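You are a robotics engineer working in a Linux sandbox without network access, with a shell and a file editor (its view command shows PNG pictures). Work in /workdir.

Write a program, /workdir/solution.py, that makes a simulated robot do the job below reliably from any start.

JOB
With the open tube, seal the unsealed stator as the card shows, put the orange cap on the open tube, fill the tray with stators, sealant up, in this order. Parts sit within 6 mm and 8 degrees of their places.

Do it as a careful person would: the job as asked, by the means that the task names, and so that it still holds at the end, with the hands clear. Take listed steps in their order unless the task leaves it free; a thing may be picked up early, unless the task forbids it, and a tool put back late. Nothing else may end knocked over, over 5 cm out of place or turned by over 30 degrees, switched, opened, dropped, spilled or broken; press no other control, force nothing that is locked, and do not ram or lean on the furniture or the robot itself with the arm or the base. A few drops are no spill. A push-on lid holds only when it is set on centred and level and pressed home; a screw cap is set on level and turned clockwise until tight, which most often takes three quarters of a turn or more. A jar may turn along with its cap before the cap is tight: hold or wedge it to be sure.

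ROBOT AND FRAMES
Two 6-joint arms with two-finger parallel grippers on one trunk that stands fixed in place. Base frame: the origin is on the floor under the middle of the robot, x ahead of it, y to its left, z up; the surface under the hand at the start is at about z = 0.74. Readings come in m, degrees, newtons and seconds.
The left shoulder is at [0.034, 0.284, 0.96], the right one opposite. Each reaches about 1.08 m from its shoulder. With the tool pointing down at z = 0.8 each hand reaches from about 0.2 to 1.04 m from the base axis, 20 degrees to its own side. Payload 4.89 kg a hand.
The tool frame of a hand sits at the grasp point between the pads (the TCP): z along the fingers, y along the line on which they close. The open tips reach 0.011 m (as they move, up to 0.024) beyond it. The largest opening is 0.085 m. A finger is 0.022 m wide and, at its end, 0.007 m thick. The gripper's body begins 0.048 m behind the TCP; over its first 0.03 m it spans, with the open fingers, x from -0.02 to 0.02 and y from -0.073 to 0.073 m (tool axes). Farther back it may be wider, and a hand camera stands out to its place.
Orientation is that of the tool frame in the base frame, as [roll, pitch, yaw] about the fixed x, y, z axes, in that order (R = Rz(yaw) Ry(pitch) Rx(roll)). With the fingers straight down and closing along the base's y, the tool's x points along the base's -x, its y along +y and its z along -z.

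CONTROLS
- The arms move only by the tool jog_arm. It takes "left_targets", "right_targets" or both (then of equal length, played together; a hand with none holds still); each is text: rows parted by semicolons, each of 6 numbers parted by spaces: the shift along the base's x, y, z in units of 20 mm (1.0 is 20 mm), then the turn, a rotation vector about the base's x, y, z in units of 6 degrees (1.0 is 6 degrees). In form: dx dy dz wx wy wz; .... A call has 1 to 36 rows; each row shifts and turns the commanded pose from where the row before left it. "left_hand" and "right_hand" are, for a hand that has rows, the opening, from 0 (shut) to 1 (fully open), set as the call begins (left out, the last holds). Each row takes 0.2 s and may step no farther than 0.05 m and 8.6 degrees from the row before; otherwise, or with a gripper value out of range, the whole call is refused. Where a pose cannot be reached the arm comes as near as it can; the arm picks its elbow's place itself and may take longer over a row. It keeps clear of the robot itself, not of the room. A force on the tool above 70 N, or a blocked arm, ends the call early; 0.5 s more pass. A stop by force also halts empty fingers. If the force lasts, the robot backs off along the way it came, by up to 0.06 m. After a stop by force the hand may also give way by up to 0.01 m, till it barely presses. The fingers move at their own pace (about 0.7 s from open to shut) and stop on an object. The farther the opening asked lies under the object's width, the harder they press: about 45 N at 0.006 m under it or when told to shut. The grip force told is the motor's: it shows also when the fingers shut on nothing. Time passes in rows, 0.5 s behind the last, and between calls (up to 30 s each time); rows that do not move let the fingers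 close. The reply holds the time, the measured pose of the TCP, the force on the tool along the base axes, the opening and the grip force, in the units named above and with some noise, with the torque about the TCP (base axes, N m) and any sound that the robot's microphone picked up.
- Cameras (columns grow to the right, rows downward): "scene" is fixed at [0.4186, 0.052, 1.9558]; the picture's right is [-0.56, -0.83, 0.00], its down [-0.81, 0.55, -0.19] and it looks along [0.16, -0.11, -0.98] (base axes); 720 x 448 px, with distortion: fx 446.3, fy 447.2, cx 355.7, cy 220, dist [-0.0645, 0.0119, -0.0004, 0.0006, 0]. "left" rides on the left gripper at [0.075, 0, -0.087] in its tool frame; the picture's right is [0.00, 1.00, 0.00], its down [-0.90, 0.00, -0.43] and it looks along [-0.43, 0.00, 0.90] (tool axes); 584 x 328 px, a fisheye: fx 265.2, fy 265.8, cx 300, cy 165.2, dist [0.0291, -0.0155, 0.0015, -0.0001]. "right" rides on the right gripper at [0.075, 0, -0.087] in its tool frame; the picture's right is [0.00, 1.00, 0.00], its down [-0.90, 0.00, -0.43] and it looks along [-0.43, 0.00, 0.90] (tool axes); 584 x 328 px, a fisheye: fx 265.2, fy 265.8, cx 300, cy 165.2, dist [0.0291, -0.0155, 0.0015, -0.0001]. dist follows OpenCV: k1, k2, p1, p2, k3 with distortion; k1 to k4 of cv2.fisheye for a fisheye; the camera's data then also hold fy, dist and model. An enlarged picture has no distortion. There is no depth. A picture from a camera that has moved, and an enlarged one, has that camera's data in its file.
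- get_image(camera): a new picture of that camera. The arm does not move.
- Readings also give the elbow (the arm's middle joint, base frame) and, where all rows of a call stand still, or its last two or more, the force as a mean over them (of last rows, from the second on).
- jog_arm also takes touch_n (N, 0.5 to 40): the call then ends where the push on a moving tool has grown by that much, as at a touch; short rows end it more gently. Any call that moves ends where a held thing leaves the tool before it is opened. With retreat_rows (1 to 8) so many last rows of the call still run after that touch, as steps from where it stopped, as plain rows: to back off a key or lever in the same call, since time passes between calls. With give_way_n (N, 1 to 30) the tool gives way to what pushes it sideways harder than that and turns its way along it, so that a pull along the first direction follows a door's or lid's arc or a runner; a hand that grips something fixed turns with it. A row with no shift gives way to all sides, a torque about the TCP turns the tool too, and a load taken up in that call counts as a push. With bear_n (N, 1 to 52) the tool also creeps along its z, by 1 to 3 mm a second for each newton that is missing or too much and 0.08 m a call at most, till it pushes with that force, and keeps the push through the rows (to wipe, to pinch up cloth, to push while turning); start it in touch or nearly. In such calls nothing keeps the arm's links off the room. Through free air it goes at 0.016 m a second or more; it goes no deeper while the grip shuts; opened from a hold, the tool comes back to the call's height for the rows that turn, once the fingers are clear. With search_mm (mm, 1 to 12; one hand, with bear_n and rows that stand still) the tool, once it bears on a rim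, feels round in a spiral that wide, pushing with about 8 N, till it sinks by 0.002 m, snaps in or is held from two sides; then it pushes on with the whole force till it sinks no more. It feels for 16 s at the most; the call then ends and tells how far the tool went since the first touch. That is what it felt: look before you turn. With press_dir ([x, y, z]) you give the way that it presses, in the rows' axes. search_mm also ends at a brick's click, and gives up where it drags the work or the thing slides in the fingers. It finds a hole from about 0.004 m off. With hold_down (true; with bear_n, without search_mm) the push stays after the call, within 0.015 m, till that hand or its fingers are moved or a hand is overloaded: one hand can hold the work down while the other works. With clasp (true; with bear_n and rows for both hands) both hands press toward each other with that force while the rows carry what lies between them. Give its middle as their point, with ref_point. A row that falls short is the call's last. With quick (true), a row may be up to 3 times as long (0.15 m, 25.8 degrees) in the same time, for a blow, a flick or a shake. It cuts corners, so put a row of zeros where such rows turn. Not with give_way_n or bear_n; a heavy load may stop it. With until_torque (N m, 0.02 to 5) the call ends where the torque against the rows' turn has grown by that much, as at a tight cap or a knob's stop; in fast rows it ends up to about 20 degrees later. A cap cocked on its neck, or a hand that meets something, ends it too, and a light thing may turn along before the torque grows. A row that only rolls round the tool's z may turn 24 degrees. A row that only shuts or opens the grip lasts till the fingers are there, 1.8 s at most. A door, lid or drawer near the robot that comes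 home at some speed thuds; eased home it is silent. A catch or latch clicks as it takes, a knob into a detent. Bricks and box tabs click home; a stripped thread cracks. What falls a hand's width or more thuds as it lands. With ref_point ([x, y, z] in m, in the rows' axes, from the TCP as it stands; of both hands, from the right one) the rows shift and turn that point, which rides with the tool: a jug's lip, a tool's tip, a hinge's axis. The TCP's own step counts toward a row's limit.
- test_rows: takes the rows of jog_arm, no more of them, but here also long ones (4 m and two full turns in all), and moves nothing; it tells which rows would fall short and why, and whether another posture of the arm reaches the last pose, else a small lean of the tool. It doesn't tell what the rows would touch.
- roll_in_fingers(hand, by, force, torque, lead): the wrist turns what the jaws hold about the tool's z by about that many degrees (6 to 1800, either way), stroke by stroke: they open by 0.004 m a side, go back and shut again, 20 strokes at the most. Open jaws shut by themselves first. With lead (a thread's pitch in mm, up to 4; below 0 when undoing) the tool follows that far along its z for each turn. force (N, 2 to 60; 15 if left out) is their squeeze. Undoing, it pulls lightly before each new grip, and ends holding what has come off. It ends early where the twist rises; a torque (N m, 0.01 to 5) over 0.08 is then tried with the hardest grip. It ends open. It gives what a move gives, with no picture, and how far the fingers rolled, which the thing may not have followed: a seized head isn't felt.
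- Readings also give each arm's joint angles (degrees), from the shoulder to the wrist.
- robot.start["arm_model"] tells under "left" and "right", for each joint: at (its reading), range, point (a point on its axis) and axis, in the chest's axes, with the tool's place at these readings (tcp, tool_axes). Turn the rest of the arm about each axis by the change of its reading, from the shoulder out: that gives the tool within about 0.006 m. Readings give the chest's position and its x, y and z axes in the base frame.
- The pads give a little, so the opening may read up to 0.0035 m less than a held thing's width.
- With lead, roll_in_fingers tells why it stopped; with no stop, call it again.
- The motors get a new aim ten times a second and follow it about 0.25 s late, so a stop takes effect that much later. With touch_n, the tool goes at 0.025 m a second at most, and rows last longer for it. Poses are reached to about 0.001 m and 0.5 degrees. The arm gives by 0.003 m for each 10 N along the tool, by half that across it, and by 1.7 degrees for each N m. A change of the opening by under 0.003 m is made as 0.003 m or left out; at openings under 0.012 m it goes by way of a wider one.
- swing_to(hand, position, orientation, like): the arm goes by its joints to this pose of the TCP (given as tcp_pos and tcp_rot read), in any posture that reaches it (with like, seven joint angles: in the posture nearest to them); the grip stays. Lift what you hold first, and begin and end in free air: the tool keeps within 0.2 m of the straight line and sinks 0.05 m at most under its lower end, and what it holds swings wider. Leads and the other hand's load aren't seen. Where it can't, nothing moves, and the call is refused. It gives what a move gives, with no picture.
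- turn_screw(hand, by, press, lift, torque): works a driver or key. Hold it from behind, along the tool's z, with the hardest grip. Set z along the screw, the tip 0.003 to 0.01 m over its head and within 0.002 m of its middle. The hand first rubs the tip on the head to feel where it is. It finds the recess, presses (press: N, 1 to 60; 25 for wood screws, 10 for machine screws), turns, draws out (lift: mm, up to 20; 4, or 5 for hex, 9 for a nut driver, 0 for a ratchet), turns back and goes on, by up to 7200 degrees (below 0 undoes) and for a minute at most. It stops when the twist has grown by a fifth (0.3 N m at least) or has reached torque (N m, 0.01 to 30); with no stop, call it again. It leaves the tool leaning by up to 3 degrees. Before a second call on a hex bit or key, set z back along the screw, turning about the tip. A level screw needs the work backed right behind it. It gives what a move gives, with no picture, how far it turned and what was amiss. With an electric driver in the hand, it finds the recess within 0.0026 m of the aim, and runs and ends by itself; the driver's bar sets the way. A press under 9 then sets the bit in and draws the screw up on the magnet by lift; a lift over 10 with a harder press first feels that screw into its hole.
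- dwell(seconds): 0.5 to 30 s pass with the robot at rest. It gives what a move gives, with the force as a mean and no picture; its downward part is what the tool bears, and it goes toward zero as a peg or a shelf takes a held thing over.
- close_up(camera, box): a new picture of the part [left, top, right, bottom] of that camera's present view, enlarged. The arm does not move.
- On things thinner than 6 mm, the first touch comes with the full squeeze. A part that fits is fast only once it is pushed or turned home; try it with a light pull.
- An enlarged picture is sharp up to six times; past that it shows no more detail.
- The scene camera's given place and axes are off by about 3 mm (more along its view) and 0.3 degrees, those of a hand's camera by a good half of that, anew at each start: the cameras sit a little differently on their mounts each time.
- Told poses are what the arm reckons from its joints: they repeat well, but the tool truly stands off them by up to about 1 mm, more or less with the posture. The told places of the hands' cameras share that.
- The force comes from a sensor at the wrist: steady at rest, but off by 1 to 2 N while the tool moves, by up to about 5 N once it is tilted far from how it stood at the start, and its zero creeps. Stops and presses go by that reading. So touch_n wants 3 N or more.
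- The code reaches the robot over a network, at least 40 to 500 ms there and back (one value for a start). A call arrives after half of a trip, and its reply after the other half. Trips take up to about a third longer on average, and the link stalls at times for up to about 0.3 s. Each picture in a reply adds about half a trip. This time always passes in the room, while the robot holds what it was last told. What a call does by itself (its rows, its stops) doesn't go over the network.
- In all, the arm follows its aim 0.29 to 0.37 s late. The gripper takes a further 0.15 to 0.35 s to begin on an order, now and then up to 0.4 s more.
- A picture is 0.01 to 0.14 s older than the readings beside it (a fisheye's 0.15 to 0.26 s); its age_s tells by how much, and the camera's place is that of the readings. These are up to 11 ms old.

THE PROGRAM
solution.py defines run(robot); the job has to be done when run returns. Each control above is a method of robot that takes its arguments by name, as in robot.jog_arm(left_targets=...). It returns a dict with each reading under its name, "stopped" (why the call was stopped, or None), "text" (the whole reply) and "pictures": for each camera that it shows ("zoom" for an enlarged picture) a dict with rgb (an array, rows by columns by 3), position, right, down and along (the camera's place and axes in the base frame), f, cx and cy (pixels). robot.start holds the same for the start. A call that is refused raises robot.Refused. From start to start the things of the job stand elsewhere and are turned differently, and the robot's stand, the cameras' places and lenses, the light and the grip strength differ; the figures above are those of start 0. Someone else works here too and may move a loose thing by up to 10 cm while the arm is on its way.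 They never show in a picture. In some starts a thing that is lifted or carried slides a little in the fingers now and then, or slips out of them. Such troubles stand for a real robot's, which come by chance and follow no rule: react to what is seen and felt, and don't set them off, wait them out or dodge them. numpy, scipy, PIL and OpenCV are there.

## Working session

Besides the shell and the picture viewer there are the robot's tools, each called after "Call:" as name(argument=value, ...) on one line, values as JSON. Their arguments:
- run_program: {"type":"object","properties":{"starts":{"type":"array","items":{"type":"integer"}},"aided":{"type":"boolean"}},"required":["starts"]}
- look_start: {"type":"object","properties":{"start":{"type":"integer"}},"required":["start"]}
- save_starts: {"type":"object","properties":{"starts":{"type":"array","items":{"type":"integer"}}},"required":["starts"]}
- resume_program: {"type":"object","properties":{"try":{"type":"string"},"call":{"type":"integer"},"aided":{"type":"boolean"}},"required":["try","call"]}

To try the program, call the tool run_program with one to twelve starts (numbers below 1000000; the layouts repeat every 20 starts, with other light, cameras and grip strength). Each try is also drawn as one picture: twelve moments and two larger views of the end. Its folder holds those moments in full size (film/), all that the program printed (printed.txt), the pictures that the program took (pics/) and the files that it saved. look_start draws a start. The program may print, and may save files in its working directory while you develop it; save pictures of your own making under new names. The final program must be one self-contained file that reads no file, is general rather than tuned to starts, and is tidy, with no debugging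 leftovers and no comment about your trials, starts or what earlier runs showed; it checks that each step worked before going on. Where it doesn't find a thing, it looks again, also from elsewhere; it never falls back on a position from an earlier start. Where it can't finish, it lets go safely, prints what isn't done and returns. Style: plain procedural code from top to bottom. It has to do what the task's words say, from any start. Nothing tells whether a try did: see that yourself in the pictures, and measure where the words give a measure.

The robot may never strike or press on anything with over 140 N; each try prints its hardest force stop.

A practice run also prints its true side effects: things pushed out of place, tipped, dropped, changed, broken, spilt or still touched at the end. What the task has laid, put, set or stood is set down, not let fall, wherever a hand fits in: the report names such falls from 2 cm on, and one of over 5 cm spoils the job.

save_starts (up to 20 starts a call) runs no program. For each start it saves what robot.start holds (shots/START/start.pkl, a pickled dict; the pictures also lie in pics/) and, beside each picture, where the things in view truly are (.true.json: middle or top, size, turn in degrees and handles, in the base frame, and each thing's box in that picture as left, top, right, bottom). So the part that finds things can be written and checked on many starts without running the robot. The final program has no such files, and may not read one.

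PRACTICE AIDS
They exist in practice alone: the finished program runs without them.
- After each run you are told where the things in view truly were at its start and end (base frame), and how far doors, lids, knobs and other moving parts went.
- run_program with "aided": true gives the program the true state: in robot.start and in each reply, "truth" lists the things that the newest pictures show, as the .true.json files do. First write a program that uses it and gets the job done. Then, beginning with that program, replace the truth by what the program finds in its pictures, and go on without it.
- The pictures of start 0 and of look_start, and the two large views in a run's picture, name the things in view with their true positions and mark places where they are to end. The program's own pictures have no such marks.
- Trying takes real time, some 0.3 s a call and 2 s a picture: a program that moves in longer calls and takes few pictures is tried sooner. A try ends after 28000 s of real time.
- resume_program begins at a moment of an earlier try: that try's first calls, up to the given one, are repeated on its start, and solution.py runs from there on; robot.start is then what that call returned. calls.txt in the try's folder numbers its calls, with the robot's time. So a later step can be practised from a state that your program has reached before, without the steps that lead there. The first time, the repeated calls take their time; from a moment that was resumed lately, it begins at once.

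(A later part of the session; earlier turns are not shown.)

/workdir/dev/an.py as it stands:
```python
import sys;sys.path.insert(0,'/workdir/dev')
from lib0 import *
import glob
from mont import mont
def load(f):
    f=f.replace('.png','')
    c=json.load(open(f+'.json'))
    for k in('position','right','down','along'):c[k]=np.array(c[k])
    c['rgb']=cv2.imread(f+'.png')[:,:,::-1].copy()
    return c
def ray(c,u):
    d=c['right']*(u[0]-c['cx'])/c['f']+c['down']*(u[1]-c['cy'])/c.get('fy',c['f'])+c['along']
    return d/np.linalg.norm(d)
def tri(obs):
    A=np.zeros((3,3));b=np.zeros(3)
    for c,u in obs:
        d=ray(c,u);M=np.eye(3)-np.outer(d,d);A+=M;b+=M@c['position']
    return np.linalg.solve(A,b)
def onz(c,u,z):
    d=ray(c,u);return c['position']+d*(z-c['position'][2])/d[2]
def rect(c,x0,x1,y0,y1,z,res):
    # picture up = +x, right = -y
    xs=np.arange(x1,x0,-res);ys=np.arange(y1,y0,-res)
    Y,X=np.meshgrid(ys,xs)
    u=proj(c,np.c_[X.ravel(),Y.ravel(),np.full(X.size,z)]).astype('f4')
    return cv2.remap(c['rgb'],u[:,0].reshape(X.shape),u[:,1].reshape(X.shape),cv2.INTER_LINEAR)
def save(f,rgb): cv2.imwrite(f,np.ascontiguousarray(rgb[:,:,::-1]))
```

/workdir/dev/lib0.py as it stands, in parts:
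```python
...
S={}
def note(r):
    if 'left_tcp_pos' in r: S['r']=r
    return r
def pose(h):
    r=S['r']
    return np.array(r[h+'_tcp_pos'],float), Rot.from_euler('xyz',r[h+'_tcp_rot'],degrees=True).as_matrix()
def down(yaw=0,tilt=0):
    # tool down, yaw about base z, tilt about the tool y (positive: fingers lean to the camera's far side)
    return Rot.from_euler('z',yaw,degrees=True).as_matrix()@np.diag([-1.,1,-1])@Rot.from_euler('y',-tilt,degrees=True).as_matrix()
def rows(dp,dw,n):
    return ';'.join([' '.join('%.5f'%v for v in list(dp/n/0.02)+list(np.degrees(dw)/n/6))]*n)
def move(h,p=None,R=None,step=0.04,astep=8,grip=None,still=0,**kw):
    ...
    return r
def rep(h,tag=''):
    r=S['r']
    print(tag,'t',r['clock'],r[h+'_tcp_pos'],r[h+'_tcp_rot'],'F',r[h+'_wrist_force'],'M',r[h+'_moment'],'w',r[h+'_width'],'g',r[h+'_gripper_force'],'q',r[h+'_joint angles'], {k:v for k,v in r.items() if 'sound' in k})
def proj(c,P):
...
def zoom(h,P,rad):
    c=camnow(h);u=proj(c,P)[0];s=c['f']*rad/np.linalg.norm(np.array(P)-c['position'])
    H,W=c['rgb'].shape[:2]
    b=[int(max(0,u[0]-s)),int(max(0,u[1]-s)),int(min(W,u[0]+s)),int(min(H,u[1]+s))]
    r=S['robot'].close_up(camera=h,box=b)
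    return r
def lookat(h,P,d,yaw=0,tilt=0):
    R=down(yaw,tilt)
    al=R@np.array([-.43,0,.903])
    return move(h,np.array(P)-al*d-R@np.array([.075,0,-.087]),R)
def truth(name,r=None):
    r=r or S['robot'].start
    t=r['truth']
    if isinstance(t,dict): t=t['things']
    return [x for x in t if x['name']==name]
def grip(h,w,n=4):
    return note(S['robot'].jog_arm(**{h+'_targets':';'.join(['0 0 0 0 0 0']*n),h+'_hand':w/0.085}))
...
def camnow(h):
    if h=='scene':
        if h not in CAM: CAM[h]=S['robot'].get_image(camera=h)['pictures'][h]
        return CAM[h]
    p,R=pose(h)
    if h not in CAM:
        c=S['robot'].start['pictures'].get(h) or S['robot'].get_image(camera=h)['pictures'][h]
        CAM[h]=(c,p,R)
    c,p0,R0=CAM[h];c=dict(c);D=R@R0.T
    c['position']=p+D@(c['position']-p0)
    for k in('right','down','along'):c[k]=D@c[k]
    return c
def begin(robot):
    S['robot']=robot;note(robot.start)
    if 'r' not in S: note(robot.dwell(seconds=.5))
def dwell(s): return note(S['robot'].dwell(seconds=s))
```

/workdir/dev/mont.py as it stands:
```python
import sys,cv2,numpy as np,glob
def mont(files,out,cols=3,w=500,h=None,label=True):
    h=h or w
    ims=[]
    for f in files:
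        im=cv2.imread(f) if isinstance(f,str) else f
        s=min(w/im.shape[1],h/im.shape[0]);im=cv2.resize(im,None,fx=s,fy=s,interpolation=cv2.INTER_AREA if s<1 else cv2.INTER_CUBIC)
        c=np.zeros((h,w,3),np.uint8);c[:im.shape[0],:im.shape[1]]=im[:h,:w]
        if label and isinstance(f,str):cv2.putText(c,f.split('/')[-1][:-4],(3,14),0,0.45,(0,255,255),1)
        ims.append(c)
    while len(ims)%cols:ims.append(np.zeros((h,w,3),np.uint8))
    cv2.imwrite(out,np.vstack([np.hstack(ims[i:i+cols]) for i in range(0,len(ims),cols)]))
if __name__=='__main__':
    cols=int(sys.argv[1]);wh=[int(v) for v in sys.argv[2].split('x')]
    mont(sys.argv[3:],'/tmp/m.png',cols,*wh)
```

Call:
resume_program(try="004_start0", call=10)

```text
start 0: the program ran to its end; ended at 48 s after 25 calls; force stops 0; side effects: none; picture: runs/005_start0/film.png
truly, at the start (base frame, m): open tube middle [0.429, -0.012, 0.75], turned -92.0 degrees; unsealed stator middle [0.441, -0.189, 0.753], turned -22.0 degrees; taped stator middle [0.517, 0.164, 0.753], turned 3.0 degrees; taped stator middle [0.658, 0.178, 0.753], turned -105.0 degrees; taped stator middle [0.843, 0.174, 0.753], turned 89.0 degrees; taped stator middle [0.452, 0.286, 0.753], turned -117.0 degrees; taped stator middle [0.585, 0.366, 0.753], turned -1.0 degrees; taped stator middle [0.854, 0.331, 0.753], turned 65.0 degrees; taped stator middle [0.455, -0.439, 0.753], turned -119.0 degrees; taped stator middle [0.648, -0.455, 0.753], turned 0.0 degrees; taped stator middle [0.778, -0.485, 0.753], turned -63.0 degrees; taped stator middle [0.442, -0.596, 0.753], turned -85.0 degrees; taped stator middle [0.601, -0.616, 0.753], turned 15.0 degrees; orange cap middle [0.396, -0.318, 0.76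], turned -96.0 degrees; batch stator tray middle [0.71, -0.13, 0.758], turned 0.0 degrees
truly, at the end (base frame, m): open tube middle [0.45, -0.005, 0.75], turned -82.0 degrees; unsealed stator middle [0.441, -0.189, 0.753], turned -22.0 degrees; taped stator middle [0.517, 0.164, 0.753], turned 3.0 degrees; taped stator middle [0.658, 0.178, 0.753], turned -105.0 degrees; taped stator middle [0.843, 0.174, 0.753], turned 89.0 degrees; taped stator middle [0.452, 0.286, 0.753], turned -117.0 degrees; taped stator middle [0.585, 0.366, 0.753], turned -1.0 degrees; taped stator middle [0.854, 0.331, 0.753], turned 65.0 degrees; taped stator middle [0.455, -0.439, 0.753], turned -119.0 degrees; taped stator middle [0.648, -0.455, 0.753], turned 0.0 degrees; taped stator middle [0.778, -0.485, 0.753], turned -63.0 degrees; taped stator middle [0.442, -0.596, 0.753], turned -85.0 degrees; taped stator middle [0.601, -0.616, 0.753], turned 15.0 degrees; orange cap middle [0.396, -0.318, 0.76], turned -96.0 degrees; batch stator tray middle [0.71, -0.13, 0.758], turned 0.0 degrees
[ 0.0664 -0.0004  0.0624]
 t 19.0 [0.4402, -0.047, 0.9152] [-179.8, 24.8, -89.7] F [-1.6, 1.6, -0.7] M [-0.16, -0.18, -0.14] w 0.0293 g 11.4 q [44.9, 30.7, 0.0, 83.3, 96.0, 107.3, 137.9] {}
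STOP stopped in row 2 (left hand): the held thing left the tool; the commanded pose is now the measured one
 t 20.6 [0.4395, -0.0465, 0.8641] [179.7, 25.2, -90.4] F [-1.2, 1.0, 0.5] M [-0.15, -0.12, -0.09] w 0.0379 g 0.0 q [45.0, 34.1, 0.0, 86.2, 101.7, 107.4, 137.5] {}
 t 22.6 [0.5129, -0.2154, 0.9531] [179.3, 5.9, -154.3] F [0.3, 0.2, 0.3] M [-0.03, 0.04, -0.01] w 0.0853 g 0.0 q [7.4, 2.2, 0.0, 118.5, 126.2, 87.4, -18.2] {}
a t 22.6 [0.4394, -0.0464, 0.8641] [179.7, 25.2, -90.4] F [-1.2, 1.3, 0.9] M [-0.2, -0.13, -0.09] w 0.0276 g 0.1 q [45.0, 34.0, 0.0, 86.2, 101.7, 107.4, 137.5] {}
b t 29.2 [0.4395, -0.0464, 0.8641] [179.7, 25.2, -90.4] F [-1.2, 1.1, 0.8] M [-0.17, -0.13, -0.09] w 0.0276 g 0.1 q [45.0, 34.0, 0.0, 86.2, 101.7, 107.4, 137.5] {}
25 t 31.1 [0.4394, -0.0464, 0.8641] [179.7, 25.2, -90.4] F [-1.1, 1.1, 1.0] M [-0.19, -0.12, -0.09] w 0.0248 g 0.0 q [45.0, 34.0, 0.0, 86.2, 101.7, 107.4, 137.5] {}
25b t 33.0 [0.4394, -0.0464, 0.8641] [179.7, 25.2, -90.4] F [-1.3, 0.9, 1.0] M [-0.16, -0.13, -0.09] w 0.0248 g 0.1 q [45.0, 34.0, 0.0, 86.2, 101.7, 107.4, 137.5] {}
25c t 36.9 [0.4394, -0.0464, 0.8641] [179.7, 25.2, -90.4] F [-1.4, 1.1, 0.8] M [-0.17, -0.15, -0.11] w 0.0248 g 0.1 q [45.0, 34.0, 0.0, 86.2, 101.7, 107.4, 137.5] {}
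28 t 39.1 [0.4394, -0.0464, 0.8641] [179.7, 25.2, -90.4] F [-1.3, 0.9, 0.7] M [-0.14, -0.14, -0.09] w 0.0276 g 0.2 q [45.0, 34.0, 0.0, 86.2, 101.7, 107.4, 137.5] {}
28b t 43.0 [0.4394, -0.0464, 0.8641] [179.7, 25.2, -90.4] F [-1.2, 0.9, 0.9] M [-0.15, -0.13, -0.1] w 0.0276 g 0.0 q [45.0, 34.0, 0.0, 86.2, 101.7, 107.4, 137.5] {}
22 t 45.0 [0.4394, -0.0464, 0.8641] [179.7, 25.2, -90.4] F [-1.4, 0.8, 0.7] M [-0.12, -0.15, -0.1] w 0.0216 g 0.0 q [45.0, 34.0, 0.0, 86.2, 101.7, 107.4, 137.5] {}
22b t 47.9 [0.4394, -0.0464, 0.8641] [179.7, 25.2, -90.4] F [-1.3, 0.9, 0.8] M [-0.15, -0.15, -0.09] w 0.0216 g 0.0 q [45.0, 34.0, 0.0, 86.2, 101.7, 107.4, 137.5] {}
```

```bash
cd /workdir; ls runs/005_start0/film runs/005_start0/pics/*.png | tr '\n' ' '; python3 dev/mont.py 2 720x448 $(ls runs/005_start0/film/*.png | sed -n 4,7p)
```

```text
runs/005_start0/pics/019_left.png runs/005_start0/pics/020_zoom.png runs/005_start0/pics/021_right.png runs/005_start0/pics/022_zoom.png runs/005_start0/pics/025_zoom.png runs/005_start0/pics/027_zoom.png runs/005_start0/pics/029_zoom.png runs/005_start0/pics/032_zoom.png runs/005_start0/pics/033_zoom.png runs/005_start0/pics/035_zoom.png runs/005_start0/pics/038_zoom.png runs/005_start0/pics/040_zoom.png runs/005_start0/pics/042_zoom.png runs/005_start0/pics/044_zoom.png  runs/005_start0/film: 00_0s.png 01_5s.png 02_11s.png 03_11s.png 04_16s.png 05_23s.png 06_29s.png 07_37s.png 08_43s.png 09_43s.png 10_48s.png 11_48s.png 
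```

View /tmp/m.png

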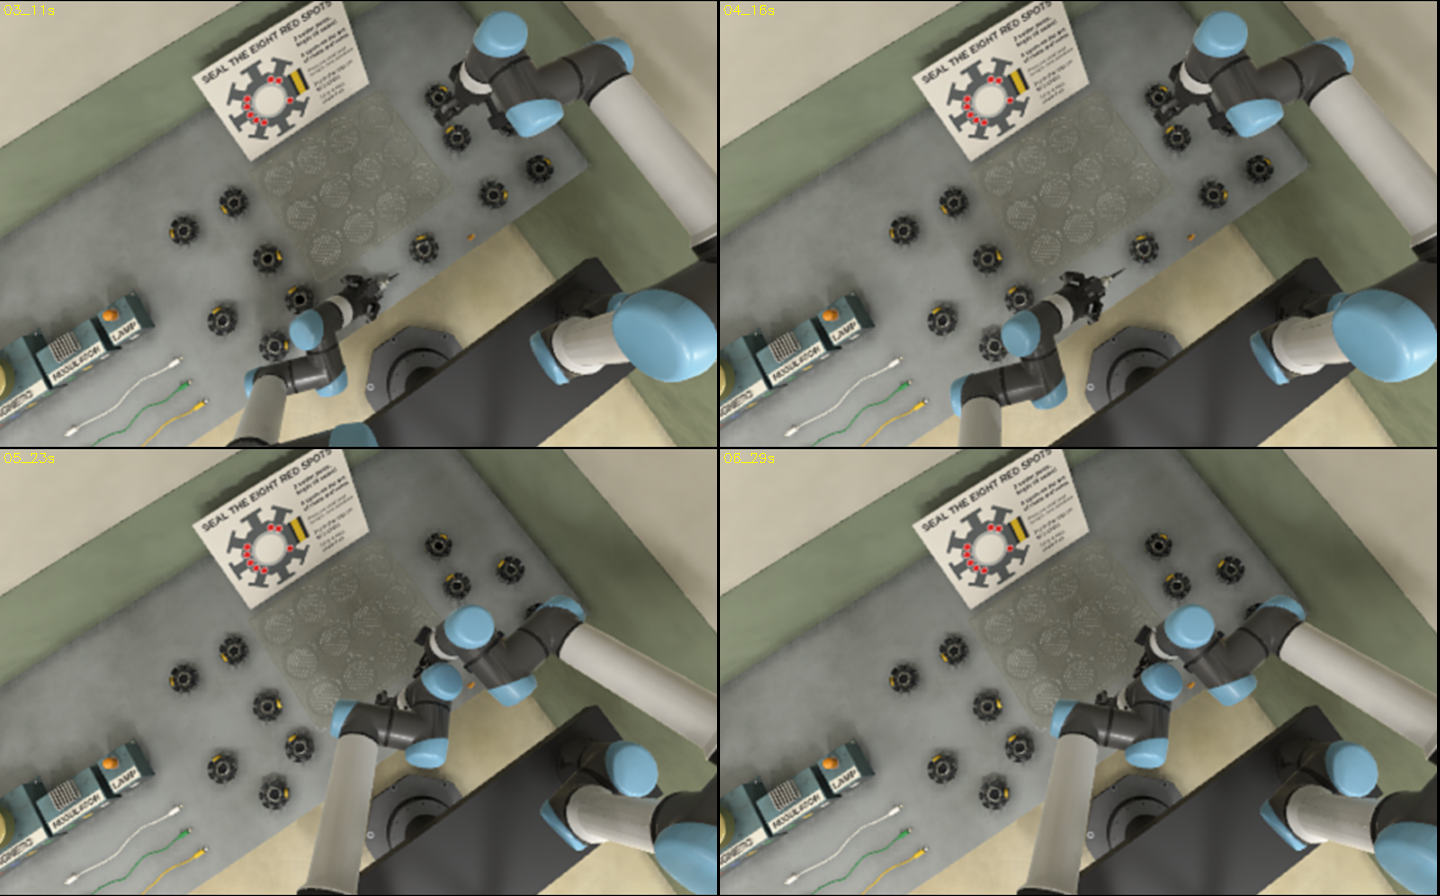

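```bash
cd /workdir/dev; cat > e3.py <<'EOF'
def run(robot):
    begin(robot)
    t=truth('open tube')[0]
    y=np.radians(t['yaw']);ax=np.array([np.cos(y)*np.cos(.1),np.sin(y)*np.cos(.1),np.sin(.1)])
    tip=np.array(t['centre'])+ax*0.0875+[0,0,.0008]
    R=down(t['yaw']+180,-40)
    g=tip-ax*0.080
    tcp=g-R[:,2]*0.0165+[0,0,.001]
    move('left',tcp+[0,0,.1],R,grip=0.045)
    move('left',tcp,R,step=.02);rep('left')
    grip('left',.0345);grip('left',.0315)
    zoom('left',tip,0.015)
    grip('left',.0285);rep('left')
    zoom('left',tip,0.015)
    p,R=pose('left')
    tipT=R.T@(tip-p);print(tipT)
    move('left',tcp+[0,0,.08],R,step=.02);rep('left')
    R=down(90,25)
    T=tip+[0.01,0.02,0.02]
    move('left',T+[0,0,.05]-R@tipT,R);rep('left')
    move('left',T-R@tipT,R);rep('left')
    def lk(tag):
        rep('left',tag);zoom('left',T,0.015)
    lk('a')
    dwell(5);lk('b')
    grip('left',0.0255);lk('25')
    dwell(1);lk('25b')
    dwell(3);lk('25c')
    grip('left',0.0285);lk('28')
    dwell(3);lk('28b')
    grip('left',0.022);lk('22')
    dwell(2);lk('22b')
    dwell(5);lk('22c')
EOF
cat lib0.py e3.py > ../solution.py
```

```text
(no output)
```

Call:
run_program(starts=[1], aided=true)

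```text
start 1: the program ran to its end; ended at 50 s after 29 calls; force stops 0; side effects: none; picture: runs/006_start1/film.png
truly, at the start (base frame, m): open tube middle [0.486, -0.065, 0.75], turned -94.0 degrees; unsealed stator middle [0.505, -0.228, 0.753], turned 15.0 degrees; taped stator middle [0.537, 0.23, 0.753], turned 122.0 degrees; taped stator middle [0.676, 0.222, 0.753], turned -34.0 degrees; taped stator middle [0.852, 0.21, 0.753], turned -102.0 degrees; taped stator middle [0.517, 0.378, 0.753], turned 166.0 degrees; taped stator middle [0.692, 0.348, 0.753], turned -158.0 degrees; taped stator middle [0.889, 0.348, 0.753], turned -132.0 degrees; taped stator middle [0.501, -0.477, 0.753], turned 72.0 degrees; taped stator middle [0.645, -0.477, 0.753], turned 13.0 degrees; taped stator middle [0.94, -0.445, 0.753], turned 48.0 degrees; taped stator middle [0.547, -0.606, 0.753], turned 45.0 degrees; taped stator middle [0.76, -0.589, 0.753], turned 72.0 degrees; orange cap middle [0.442, -0.369, 0.76], turned -98.0 degrees; batch stator tray middle [0.76, -0.13, 0.758], turned 0.0 degrees
truly, at the end (base frame, m): open tube middle [0.478, -0.07, 0.75], turned -86.0 degrees; unsealed stator middle [0.505, -0.228, 0.753], turned 15.0 degrees; taped stator middle [0.537, 0.23, 0.753], turned 122.0 degrees; taped stator middle [0.676, 0.222, 0.753], turned -34.0 degrees; taped stator middle [0.852, 0.21, 0.753], turned -102.0 degrees; taped stator middle [0.517, 0.378, 0.753], turned 166.0 degrees; taped stator middle [0.692, 0.348, 0.753], turned -158.0 degrees; taped stator middle [0.889, 0.348, 0.753], turned -132.0 degrees; taped stator middle [0.501, -0.477, 0.753], turned 72.0 degrees; taped stator middle [0.645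, -0.477, 0.753], turned 13.0 degrees; taped stator middle [0.94, -0.445, 0.753], turned 48.0 degrees; taped stator middle [0.547, -0.606, 0.753], turned 45.0 degrees; taped stator middle [0.76, -0.589, 0.753], turned 72.0 degrees; batch stator tray middle [0.76, -0.13, 0.758], turned 0.0 degrees; orange cap middle [0.442, -0.369, 0.76], turned -98.0 degrees
 t 5.0 [0.4862, -0.0618, 0.7652] [-179.7, -40.1, -93.7] F [0.7, 1.6, 0.9] M [-0.11, 0.03, -0.12] w 0.0453 g 0.1 q [22.6, 40.4, 0.0, 116.3, 172.3, 52.5, 114.3] {}
 t 10.7 [0.4862, -0.0617, 0.7652] [-179.7, -40.1, -93.7] F [0.8, 1.5, 1.0] M [-0.11, 0.02, -0.11] w 0.0297 g 1.6 q [22.6, 40.4, 0.0, 116.3, 172.3, 52.6, 114.3] {}
[0.0655 0.0008 0.0625]
 t 12.7 [0.4862, -0.0621, 0.8455] [-179.7, -40.1, -93.7] F [0.8, 1.6, 0.3] M [-0.16, 0.03, -0.13] w 0.0297 g 2.1 q [22.6, 29.8, 0.0, 116.2, 161.7, 52.6, 114.4] {}
 t 15.3 [0.4905, -0.0991, 0.9141] [-179.8, 25.1, -90.2] F [0.5, -1.0, -0.2] M [0.19, 0.09, 0.06] w 0.0297 g 1.7 q [45.1, 40.4, 0.0, 67.3, 89.5, 107.6, 137.7] {}
 t 16.6 [0.4909, -0.0982, 0.8635] [179.9, 25.2, -90.2] F [0.4, -0.7, 0.4] M [0.1, 0.05, 0.08] w 0.0297 g 2.2 q [45.0, 43.1, 0.0, 70.5, 95.1, 107.5, 137.8] {}
a t 16.6 [0.4909, -0.0982, 0.8635] [179.9, 25.2, -90.2] F [0.4, -0.7, 0.4] M [0.1, 0.05, 0.08] w 0.0297 g 2.2 q [45.0, 43.1, 0.0, 70.5, 95.1, 107.5, 137.8] {}
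b t 22.7 [0.4913, -0.0985, 0.8634] [179.5, 25.0, -89.9] F [0.4, -1.1, 0.3] M [0.16, 0.06, 0.05] w 0.0297 g 2.1 q [44.9, 43.2, 0.0, 70.2, 94.7, 107.1, 137.9] {}
25 t 25.3 [0.4913, -0.0985, 0.8633] [179.5, 25.0, -89.9] F [0.6, -1.2, 0.9] M [0.18, 0.07, 0.06] w 0.0297 g 8.5 q [44.9, 43.2, 0.0, 70.2, 94.8, 107.1, 137.9] {}
25b t 27.4 [0.4913, -0.0985, 0.8632] [179.5, 25.0, -89.9] F [0.3, -1.1, 0.8] M [0.14, 0.05, 0.05] w 0.0297 g 9.2 q [44.9, 43.2, 0.0, 70.2, 94.8, 107.1, 137.9] {}
25c t 31.6 [0.4913, -0.0985, 0.8633] [179.5, 25.0, -89.9] F [0.4, -1.0, 0.7] M [0.15, 0.05, 0.05] w 0.0297 g 9.2 q [44.9, 43.2, 0.0, 70.2, 94.8, 107.1, 137.9] {}
28 t 34.2 [0.4914, -0.0985, 0.8632] [179.5, 25.0, -89.9] F [0.3, -1.1, 0.8] M [0.16, 0.04, 0.04] w 0.0283 g 0.0 q [44.9, 43.2, 0.0, 70.2, 94.8, 107.1, 137.9] {}
28b t 38.4 [0.4914, -0.0985, 0.8632] [179.5, 25.0, -89.9] F [0.5, -1.3, 0.6] M [0.19, 0.06, 0.06] w 0.0283 g 0.1 q [44.9, 43.2, 0.0, 70.2, 94.8, 107.1, 137.9] {}
22 t 40.8 [0.4914, -0.0985, 0.8632] [179.5, 25.0, -89.9] F [0.5, -1.2, 0.7] M [0.19, 0.07, 0.06] w 0.0223 g 0.0 q [44.9, 43.2, 0.0, 70.2, 94.8, 107.1, 137.9] {}
22b t 43.9 [0.4914, -0.0985, 0.8633] [179.5, 25.0, -89.9] F [0.4, -1.3, 0.5] M [0.22, 0.05, 0.05] w 0.0223 g 0.2 q [44.9, 43.2, 0.0, 70.2, 94.8, 107.1, 137.9] {}
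22c t 50.0 [0.4914, -0.0985, 0.8632] [179.5, 25.0, -89.9] F [0.4, -1.1, 0.6] M [0.16, 0.06, 0.06] w 0.0223 g 0.0 q [44.9, 43.2, 0.0, 70.2, 94.8, 107.1, 137.9] {}
```

```bash
cd /workdir; python3 dev/mont.py 6 260 runs/006_start1/pics/*zoom.png
```

```text
(no output)
```

View /tmp/m.png

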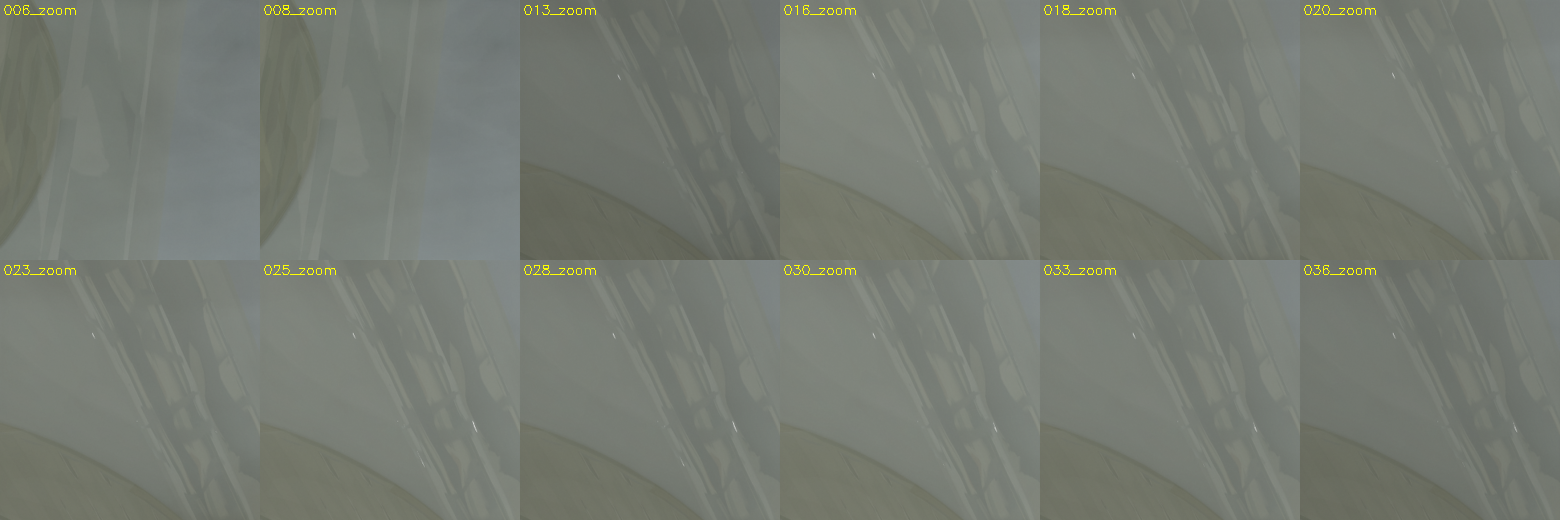

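```bash
cd /workdir/dev; python3 - <<'EOF'
s=open('lib0.py').read()
s=s.replace("c=S['robot'].start['pictures'].get(h) or S['robot'].get_image(camera=h)['pictures'][h]","c=S['robot'].get_image(camera=h)['pictures'][h]")
s=s.replace("""    print(tag,'t',r['clock'],r[h+'_tcp_pos'],r[h+'_tcp_rot'],'F',r[h+'_wrist_force'],'M',r[h+'_moment'],'w',r[h+'_width'],'g',r[h+'_gripper_force'],'q',r[h+'_joint angles'], {k:v for k,v in r.items() if 'sound' in k})""",
"""    print(tag,'t',r['clock'],r[h+'_tcp_pos'],'F',r[h+'_wrist_force'],'w',r[h+'_width'],'g',r[h+'_gripper_force'],*([r[h+'_tcp_rot'],r[h+'_joint angles']] if q else []), *[(k,v) for k,v in r.items() if not k.startswith(('left','right','chest','text','pictures','truth','clock','stopped'))])""").replace("def rep(h,tag=''):","def rep(h,tag='',q=0):")
open('lib0.py','w').write(s)
EOF
cat > e3.py <<'EOF'
def run(robot):
    begin(robot)
    t=truth('open tube')[0]
    y=np.radians(t['yaw']);ax=np.array([np.cos(y)*np.cos(.1),np.sin(y)*np.cos(.1),np.sin(.1)])
    tip=np.array(t['centre'])+ax*0.0875+[0,0,.0008]
    R=down(t['yaw']+180,-40)
    g=tip-ax*0.080
    tcp=g-R[:,2]*0.0165+[0,0,.001]
    move('left',tcp+[0,0,.1],R,grip=0.045)
    move('left',tcp,R,step=.02);rep('left')
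    def lk(tag):
        rep('left',tag);zoom('left',tip,0.015)
    grip('left',.0347);grip('left',.0316);lk(31.6)
    for w in [28.5,25.4,28.5,31.6,28.5,25.4,22.3,19.2,16,10]:
        grip('left',w/1000);lk(w)
        dwell(3);lk(w)
    grip('left',.04);lk(40)
    dwell(3);lk(40)
    move('left',tcp+[0,0,.02],R);lk('up')
EOF
cat lib0.py e3.py > ../solution.py
```

```text
(no output)
```

Call:
run_program(starts=[1], aided=true)

```text
start 1: the program ran to its end; ended at 81 s after 52 calls; force stops 0; side effects: harm booked: stray ml (test bench, law seal: unset to 0.9845); picture: runs/007_start1/film.png
truly, at the start (base frame, m): open tube middle [0.486, -0.065, 0.75], turned -94.0 degrees; unsealed stator middle [0.505, -0.228, 0.753], turned 15.0 degrees; taped stator middle [0.537, 0.23, 0.753], turned 122.0 degrees; taped stator middle [0.676, 0.222, 0.753], turned -34.0 degrees; taped stator middle [0.852, 0.21, 0.753], turned -102.0 degrees; taped stator middle [0.517, 0.378, 0.753], turned 166.0 degrees; taped stator middle [0.692, 0.348, 0.753], turned -158.0 degrees; taped stator middle [0.889, 0.348, 0.753], turned -132.0 degrees; taped stator middle [0.501, -0.477, 0.753], turned 72.0 degrees; taped stator middle [0.645, -0.477, 0.753], turned 13.0 degrees; taped stator middle [0.94, -0.445, 0.753], turned 48.0 degrees; taped stator middle [0.547, -0.606, 0.753], turned 45.0 degrees; taped stator middle [0.76, -0.589, 0.753], turned 72.0 degrees; orange cap middle [0.442, -0.369, 0.76], turned -98.0 degrees; batch stator tray middle [0.76, -0.13, 0.758], turned 0.0 degrees
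truly, at the end (base frame, m): open tube middle [0.486, -0.065, 0.75], turned -94.0 degrees; unsealed stator middle [0.505, -0.228, 0.753], turned 15.0 degrees; taped stator middle [0.537, 0.23, 0.753], turned 122.0 degrees; taped stator middle [0.676, 0.222, 0.753], turned -34.0 degrees; taped stator middle [0.852, 0.21, 0.753], turned -102.0 degrees; taped stator middle [0.517, 0.378, 0.753], turned 166.0 degrees; taped stator middle [0.692, 0.348, 0.753], turned -158.0 degrees; taped stator middle [0.889, 0.348, 0.753], turned -132.0 degrees; taped stator middle [0.501, -0.477, 0.753], turned 72.0 degrees; taped stator middle [0.645, -0.477, 0.753], turned 13.0 degrees; taped stator middle [0.94, -0.445, 0.753], turned 48.0 degrees; taped stator middle [0.547, -0.606, 0.753], turned 45.0 degrees; taped stator middle [0.76, -0.589, 0.753], turned 72.0 degrees; batch stator tray middle [0.76, -0.13, 0.758], turned 0.0 degrees; orange cap middle [0.442, -0.369, 0.76], turned -98.0 degrees
 t 5.0 [0.4865, -0.0619, 0.7644] F [0.9, 1.5, 0.9] w 0.0453 g 0.1
31.6 t 8.7 [0.4866, -0.0616, 0.7652] F [1.1, 1.8, 1.4] w 0.0315 g 0.5
28.5 t 11.1 [0.4869, -0.0615, 0.7653] F [1.7, 1.7, 3.7] w 0.0297 g 2.7
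28.5 t 15.2 [0.4869, -0.0615, 0.7653] F [1.8, 1.8, 3.4] w 0.0297 g 2.3
25.4 t 17.8 [0.4861, -0.0615, 0.7653] F [1.2, 1.1, 3.6] w 0.0297 g 8.9
25.4 t 21.9 [0.4861, -0.0615, 0.7653] F [1.1, 0.9, 3.8] w 0.0297 g 8.4
28.5 t 24.5 [0.4861, -0.0612, 0.7653] F [1.9, 1.6, 3.3] w 0.0297 g 2.6
28.5 t 28.6 [0.4861, -0.0613, 0.7653] F [1.7, 1.8, 3.4] w 0.0297 g 2.4
31.6 t 30.6 [0.4857, -0.0612, 0.7651] F [0.2, 1.7, 3.7] w 0.032 g 0.1
31.6 t 34.7 [0.4857, -0.0612, 0.7651] F [0.1, 1.3, 4.0] w 0.032 g 0.1
28.5 t 37.0 [0.4853, -0.0612, 0.7655] F [0.4, 1.6, 1.6] w 0.0297 g 2.7
28.5 t 41.1 [0.4854, -0.0612, 0.7655] F [0.4, 1.5, 1.3] w 0.0297 g 2.3
25.4 t 43.7 [0.4855, -0.0612, 0.7655] F [0.6, 1.7, 3.7] w 0.0297 g 9.5
25.4 t 47.8 [0.4855, -0.0612, 0.7655] F [0.5, 1.7, 3.3] w 0.0297 g 9.5
22.3 t 50.0 [0.4855, -0.0611, 0.7656] F [0.6, 1.7, 3.6] w 0.0292 g 16.0
22.3 t 54.2 [0.4855, -0.0611, 0.7656] F [0.5, 1.6, 3.6] w 0.0292 g 16.4
19.2 t 56.2 [0.4858, -0.0615, 0.7656] F [1.0, 0.8, 3.4] w 0.0292 g 21.2
19.2 t 60.4 [0.4858, -0.0615, 0.7656] F [0.6, 1.3, 3.5] w 0.0292 g 21.6
16 t 62.4 [0.4858, -0.0615, 0.7656] F [0.9, 1.3, 3.6] w 0.0292 g 21.3
16 t 66.5 [0.4858, -0.0615, 0.7656] F [0.9, 1.5, 3.5] w 0.0292 g 21.3
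10 t 68.5 [0.4858, -0.0615, 0.7656] F [0.8, 1.2, 3.3] w 0.0292 g 21.5
10 t 72.6 [0.4858, -0.0615, 0.7656] F [0.8, 1.2, 3.3] w 0.0292 g 21.2
40 t 75.0 [0.4859, -0.0613, 0.7645] F [0.9, 1.6, 1.2] w 0.04 g 0.0
40 t 79.1 [0.4859, -0.0614, 0.7645] F [0.9, 1.7, 1.0] w 0.04 g 0.1
up t 80.5 [0.4859, -0.0613, 0.7857] F [0.8, 1.3, 0.4] w 0.04 g 0.0
```

```bash
cd /workdir; python3 dev/mont.py 8 200 runs/007_start1/pics/*zoom.png
```

```text
(no output)
```

View /tmp/m.png

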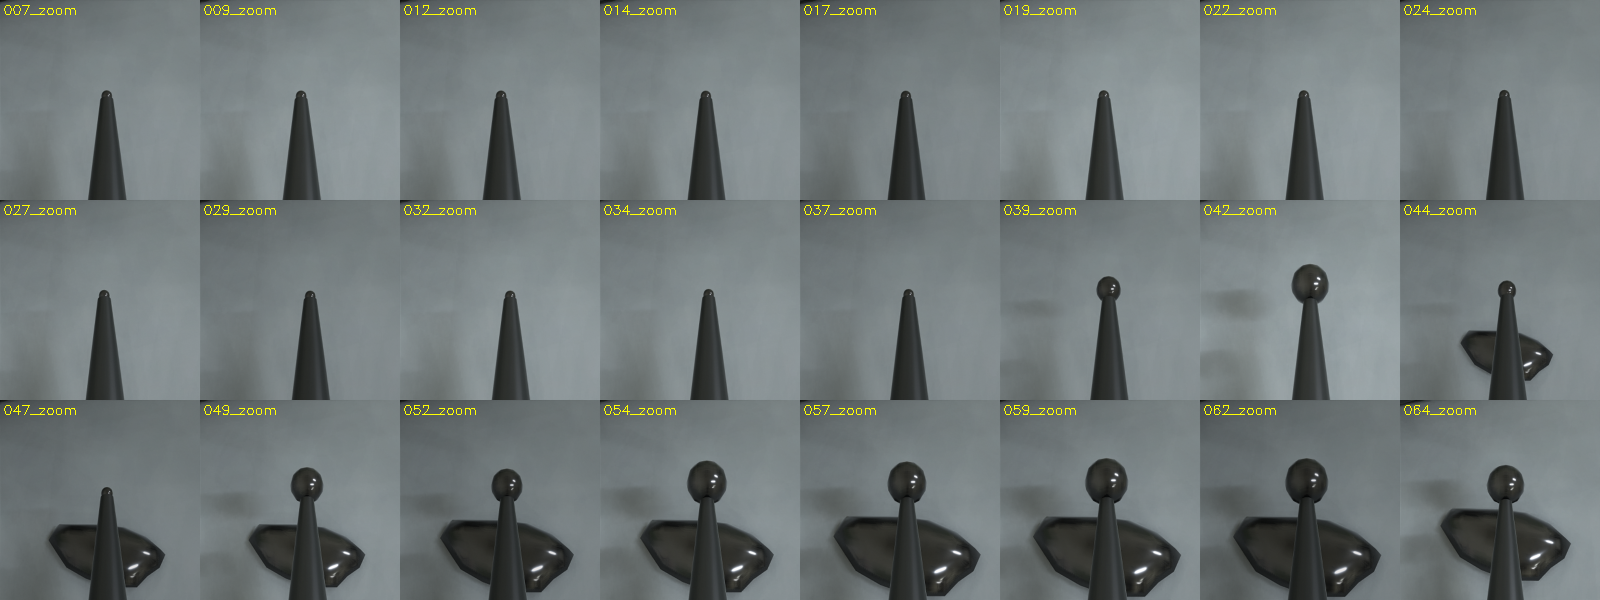

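```bash
cd /workdir/dev; cat > e4.py <<'EOF'
def run(robot):
    begin(robot)
    t=truth('open tube')[0];st=np.array(truth('unsealed stator')[0]['centre'])+[0,0,.009]
    y=np.radians(t['yaw']);ax=np.array([np.cos(y)*np.cos(.1),np.sin(y)*np.cos(.1),np.sin(.1)])
    tip=np.array(t['centre'])+ax*0.0875+[0,0,.0008]
    R=down(t['yaw']+180,-40)
    g=tip-ax*0.080
    tcp=g-R[:,2]*0.0165+[0,0,.002]
    move('left',tcp+[0,0,.1],R,grip=0.045)
    move('left',tcp,R,step=.02);rep('left')
    for w in (.0347,.0316,.0285,.0254):
        grip('left',w);rep('left',w)
    p,R=pose('left')
    tipT=R.T@(tip-p);print(tipT)
    move('left',tcp+[0,0,.08],R,step=.02);rep('left')
    R=down(30,22)
    T=st+[0,0.075,0.01]
    move('left',T+[0,0,.06]-R@tipT,R);rep('left')
    move('left',T-R@tipT,R);rep('left',q=1)
    lookat('right',st,0.33,120,20);rep('right',q=1)
    zoom('left',T+[0,0,0.01],0.035);zoom('right',T,0.04)
    zoom('left',st,0.035);zoom('right',st,0.04)
    robot.get_image(camera='scene')
EOF
cat lib0.py e4.py > ../solution.py
```

```text
(no output)
```

Call:
run_program(starts=[1], aided=true)

```text
start 1: the program ran to its end; ended at 26 s after 17 calls; force stops 0; side effects: batch tube is still touched; picture: runs/008_start1/film.png
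truly, at the start (base frame, m): open tube middle [0.486, -0.065, 0.75], turned -94.0 degrees; unsealed stator middle [0.505, -0.228, 0.753], turned 15.0 degrees; taped stator middle [0.537, 0.23, 0.753], turned 122.0 degrees; taped stator middle [0.676, 0.222, 0.753], turned -34.0 degrees; taped stator middle [0.852, 0.21, 0.753], turned -102.0 degrees; taped stator middle [0.517, 0.378, 0.753], turned 166.0 degrees; taped stator middle [0.692, 0.348, 0.753], turned -158.0 degrees; taped stator middle [0.889, 0.348, 0.753], turned -132.0 degrees; taped stator middle [0.501, -0.477, 0.753], turned 72.0 degrees; taped stator middle [0.645, -0.477, 0.753], turned 13.0 degrees; taped stator middle [0.94, -0.445, 0.753], turned 48.0 degrees; taped stator middle [0.547, -0.606, 0.753], turned 45.0 degrees; taped stator middle [0.76, -0.589, 0.753], turned 72.0 degrees; orange cap middle [0.442, -0.369, 0.76], turned -98.0 degrees; batch stator tray middle [0.76, -0.13, 0.758], turned 0.0 degrees
truly, at the end (base frame, m): open tube middle [0.548, -0.128, 0.843], turned 30.0 degrees; unsealed stator middle [0.505, -0.228, 0.753], turned 15.0 degrees; taped stator middle [0.537, 0.23, 0.753], turned 122.0 degrees; taped stator middle [0.676, 0.222, 0.753], turned -34.0 degrees; taped stator middle [0.852, 0.21, 0.753], turned -102.0 degrees; taped stator middle [0.517, 0.378, 0.753], turned 166.0 degrees; taped stator middle [0.692, 0.348, 0.753], turned -158.0 degrees; taped stator middle [0.889, 0.348, 0.753], turned -132.0 degrees; taped stator middle [0.501, -0.477, 0.753], turned 72.0 degrees; taped stator middle [0.645, -0.477, 0.753], turned 13.0 degrees; taped stator middle [0.94, -0.445, 0.753], turned 48.0 degrees; taped stator middle [0.547, -0.606, 0.753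], turned 45.0 degrees; taped stator middle [0.76, -0.589, 0.753], turned 72.0 degrees; orange cap middle [0.442, -0.369, 0.76], turned -98.0 degrees; batch stator tray middle [0.76, -0.13, 0.758], turned 0.0 degrees
 t 5.2 [0.4868, -0.0616, 0.7656] F [0.9, 1.3, 1.0] w 0.0453 g 0.1
0.0347 t 7.2 [0.4868, -0.0616, 0.7656] F [0.9, 1.7, 0.9] w 0.0345 g 0.0
0.0316 t 8.9 [0.4868, -0.0616, 0.7655] F [1.0, 1.4, 1.1] w 0.0313 g 0.0
0.0285 t 10.5 [0.4868, -0.0616, 0.7656] F [0.9, 1.4, 1.2] w 0.0297 g 2.6
0.0254 t 12.8 [0.4868, -0.0615, 0.7656] F [1.0, 1.7, 1.2] w 0.0297 g 9.0
[0.0656 0.0001 0.0628]
 t 14.6 [0.4864, -0.0612, 0.8462] F [0.9, 1.5, 0.1] w 0.0297 g 8.8
 t 17.7 [0.5367, -0.1357, 0.9144] F [0.8, -1.7, 1.2] w 0.0297 g 9.0
 t 18.9 [0.5372, -0.1346, 0.854] F [0.4, -1.9, 1.5] w 0.0297 g 8.7 [-180.0, 22.2, -150.0] [45.7, 41.0, 0.0, 81.8, 128.6, 111.5, 74.6]
 t 23.0 [0.5731, -0.3451, 0.9378] F [-0.3, -0.5, -0.4] w 0.0851 g 0.0 [179.8, 20.0, -60.2] [-13.6, 13.0, 0.0, 105.0, 103.8, 75.7, -135.3]
```

```bash
cd /workdir; tail -1 runs/008_start1/calls.txt; python3 dev/mont.py 3 584 $(ls runs/008_start1/pics/*.png | tail -n +4 | grep -v left)
```

```text
17 25.4 s get_image
```

View /tmp/m.png

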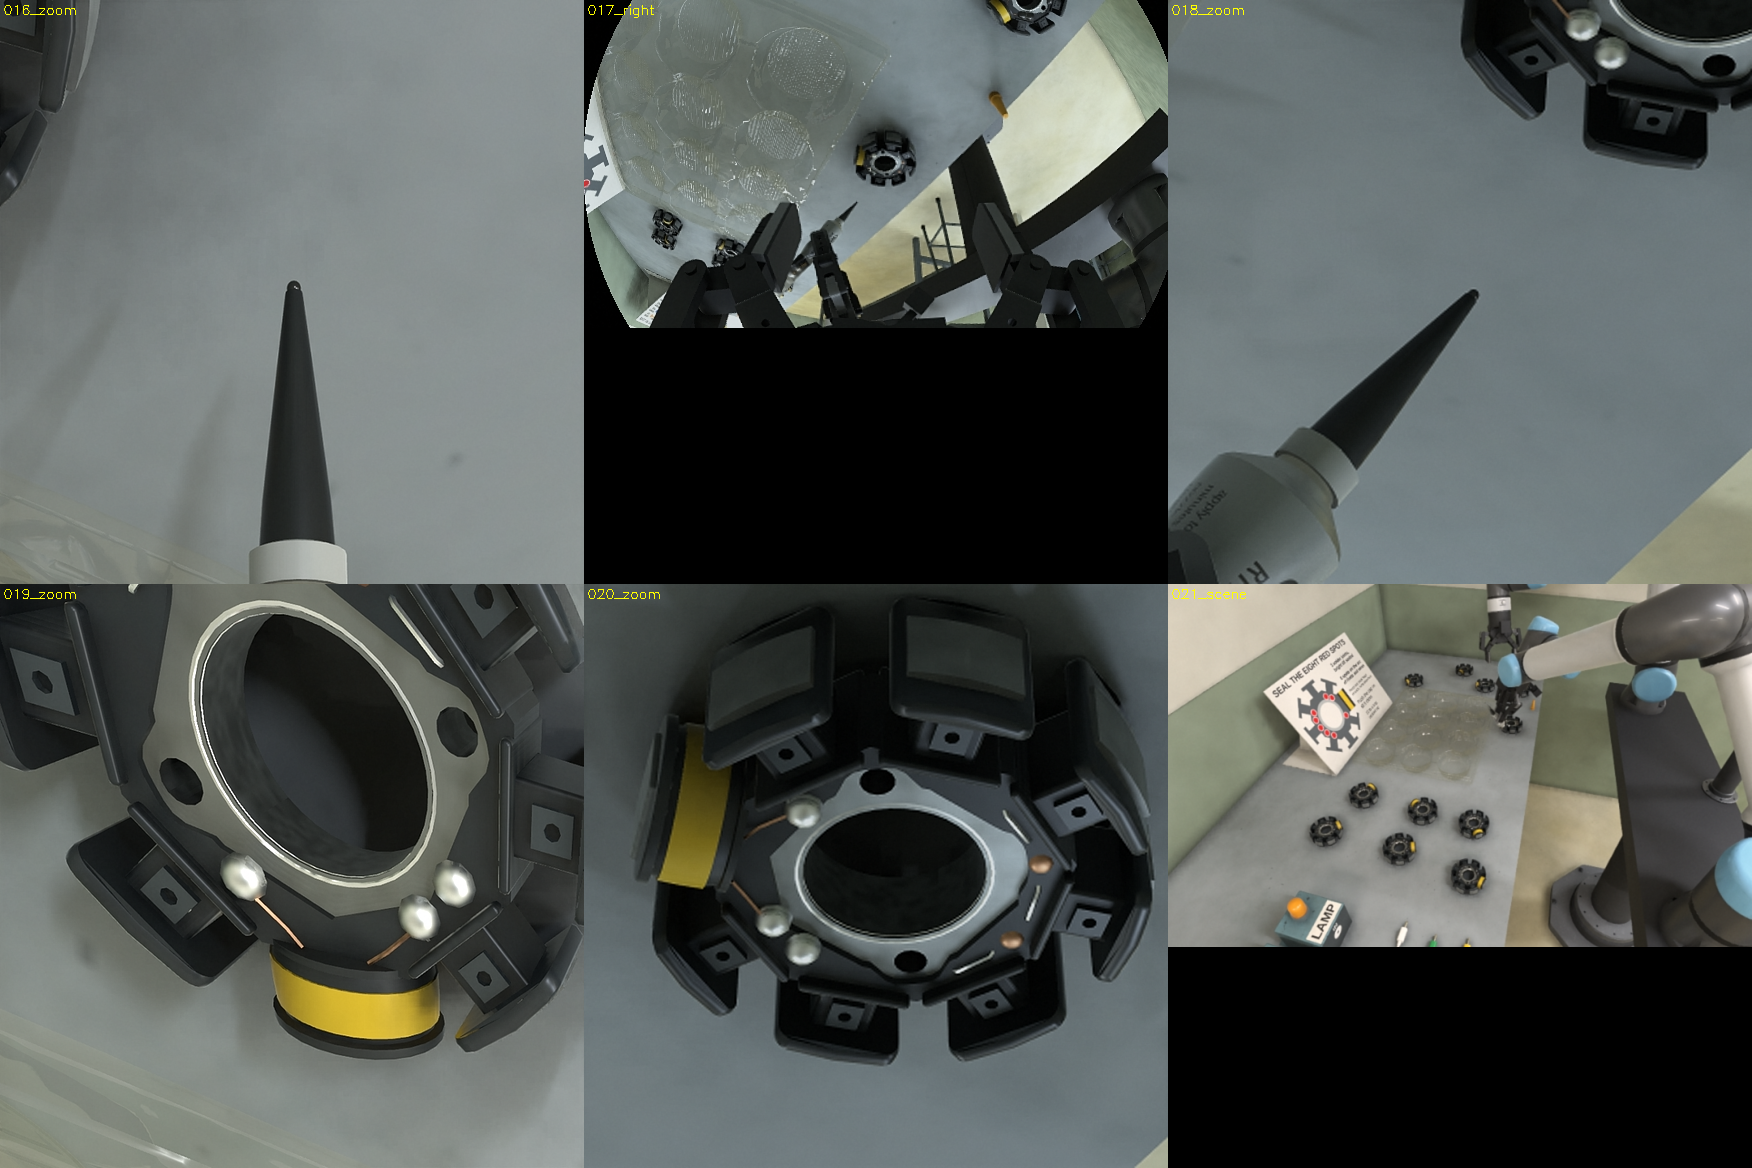

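```bash
cd /workdir/dev; cat > /tmp/a.py <<'EOF'
import sys;sys.path.insert(0,'/workdir/dev')
from an import *
d='/workdir/runs/008_start1/pics/'
a,b,c,e=[load(d+n+'_zoom') for n in('016','018','019','020')]
def T(o):
    p=tri(o);return p,[np.round(proj(c,p)[0]-u,1) for c,u in o]
print('tip',*T([(a,(293.5,286)),(b,(1474.5-1168,294))]))
for u,v in[((244,876),(803,812)),((418,917),(773,920)),((454,884),(804,948)),((181,781),(878,781)),((457,731),(911,961))]:
    print(*T([(c,(u[0],u[1]-584)),(e,(v[0]-584,v[1]-584))]))
EOF
python3 /tmp/a.py
```

```text
tip [ 0.5044 -0.1536  0.7725] [array([0.1, 0.6]), array([ 0.3, -0.2])]
[ 0.5221 -0.2353  0.7633] [array([1.1, 2. ]), array([ 1.6, -0.4])]
[ 0.5152 -0.2126  0.7631] [array([0.7, 1.5]), array([ 1.2, -0.4])]
[ 0.508  -0.2091  0.763 ] [array([0.2, 0.2]), array([ 0.1, -0.1])]
[ 0.5149 -0.2445  0.7614] [array([0.7, 1.1]), array([ 0.8, -0.1])]
[ 0.4908 -0.2133  0.7613] [array([0.7, 2.1]), array([ 1.3, -0.2])]
```

```bash
cd /workdir/dev; cat >> lib0.py <<'EOF'
def shift(h,d,n=1,grip=None,still=0,**kw):
    a={h+'_targets':rows(np.array(d,float),np.zeros(3),n)+';0 0 0 0 0 0'*still}
    if grip is not None: a[h+'_hand']=grip/0.085
    r=note(S['robot'].jog_arm(**a,**kw))
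    if r['stopped']: print('STOP',r['stopped'])
    return r
SPOTS=[(20.5,-33.4,22.5),(20.5,38.4,22.5),(20.5,60.1,22.5),(21.9,140.5,22),(22.5,160.1,22),(21.9,183.3,22),(22.5,205.2,22),(21.9,228,22)]
EOF
cat > e5.py <<'EOF'
def run(robot):
    begin(robot)
    tip=np.array([0.5044,-0.1536,0.7725])
    c=np.array([0.50285,-0.2289,0.7406]);yaw=np.degrees(np.arctan2(0.0312,-0.0241))-112.5
    sp=[c+np.array([r*np.cos(np.radians(a+yaw)),r*np.sin(np.radians(a+yaw)),z])/1000 for r,a,z in SPOTS]
    print(yaw,sp[0],sp[1])
    cur=tip.copy()
    def to(p,n=2):
        nonlocal cur
        shift('left',p-cur,n);cur=p.copy()
    to(cur+[0,0,.005])
    for i,h,n in [(0,.004,5),(2,.004,12),(3,.002,5),(5,.002,12),(7,.007,12)]:
        to(sp[i]+[0,0,.015],4);to(sp[i]+[0,0,h],3);rep('left')
        zoom('right',sp[i],0.02)
        grip('left',.0222,n);rep('left','sq')
        grip('left',.0254,3);rep('left','rel')
        zoom('right',sp[i],0.02)
        to(sp[i]+[0,0,.015],3)
        zoom('right',sp[i],0.02)
    to(tip+[0,0,.005],4)
    zoom('right',c+[0,0,.022],0.035)
EOF
cat lib0.py e5.py > ../solution.py
```

```text
(no output)
```

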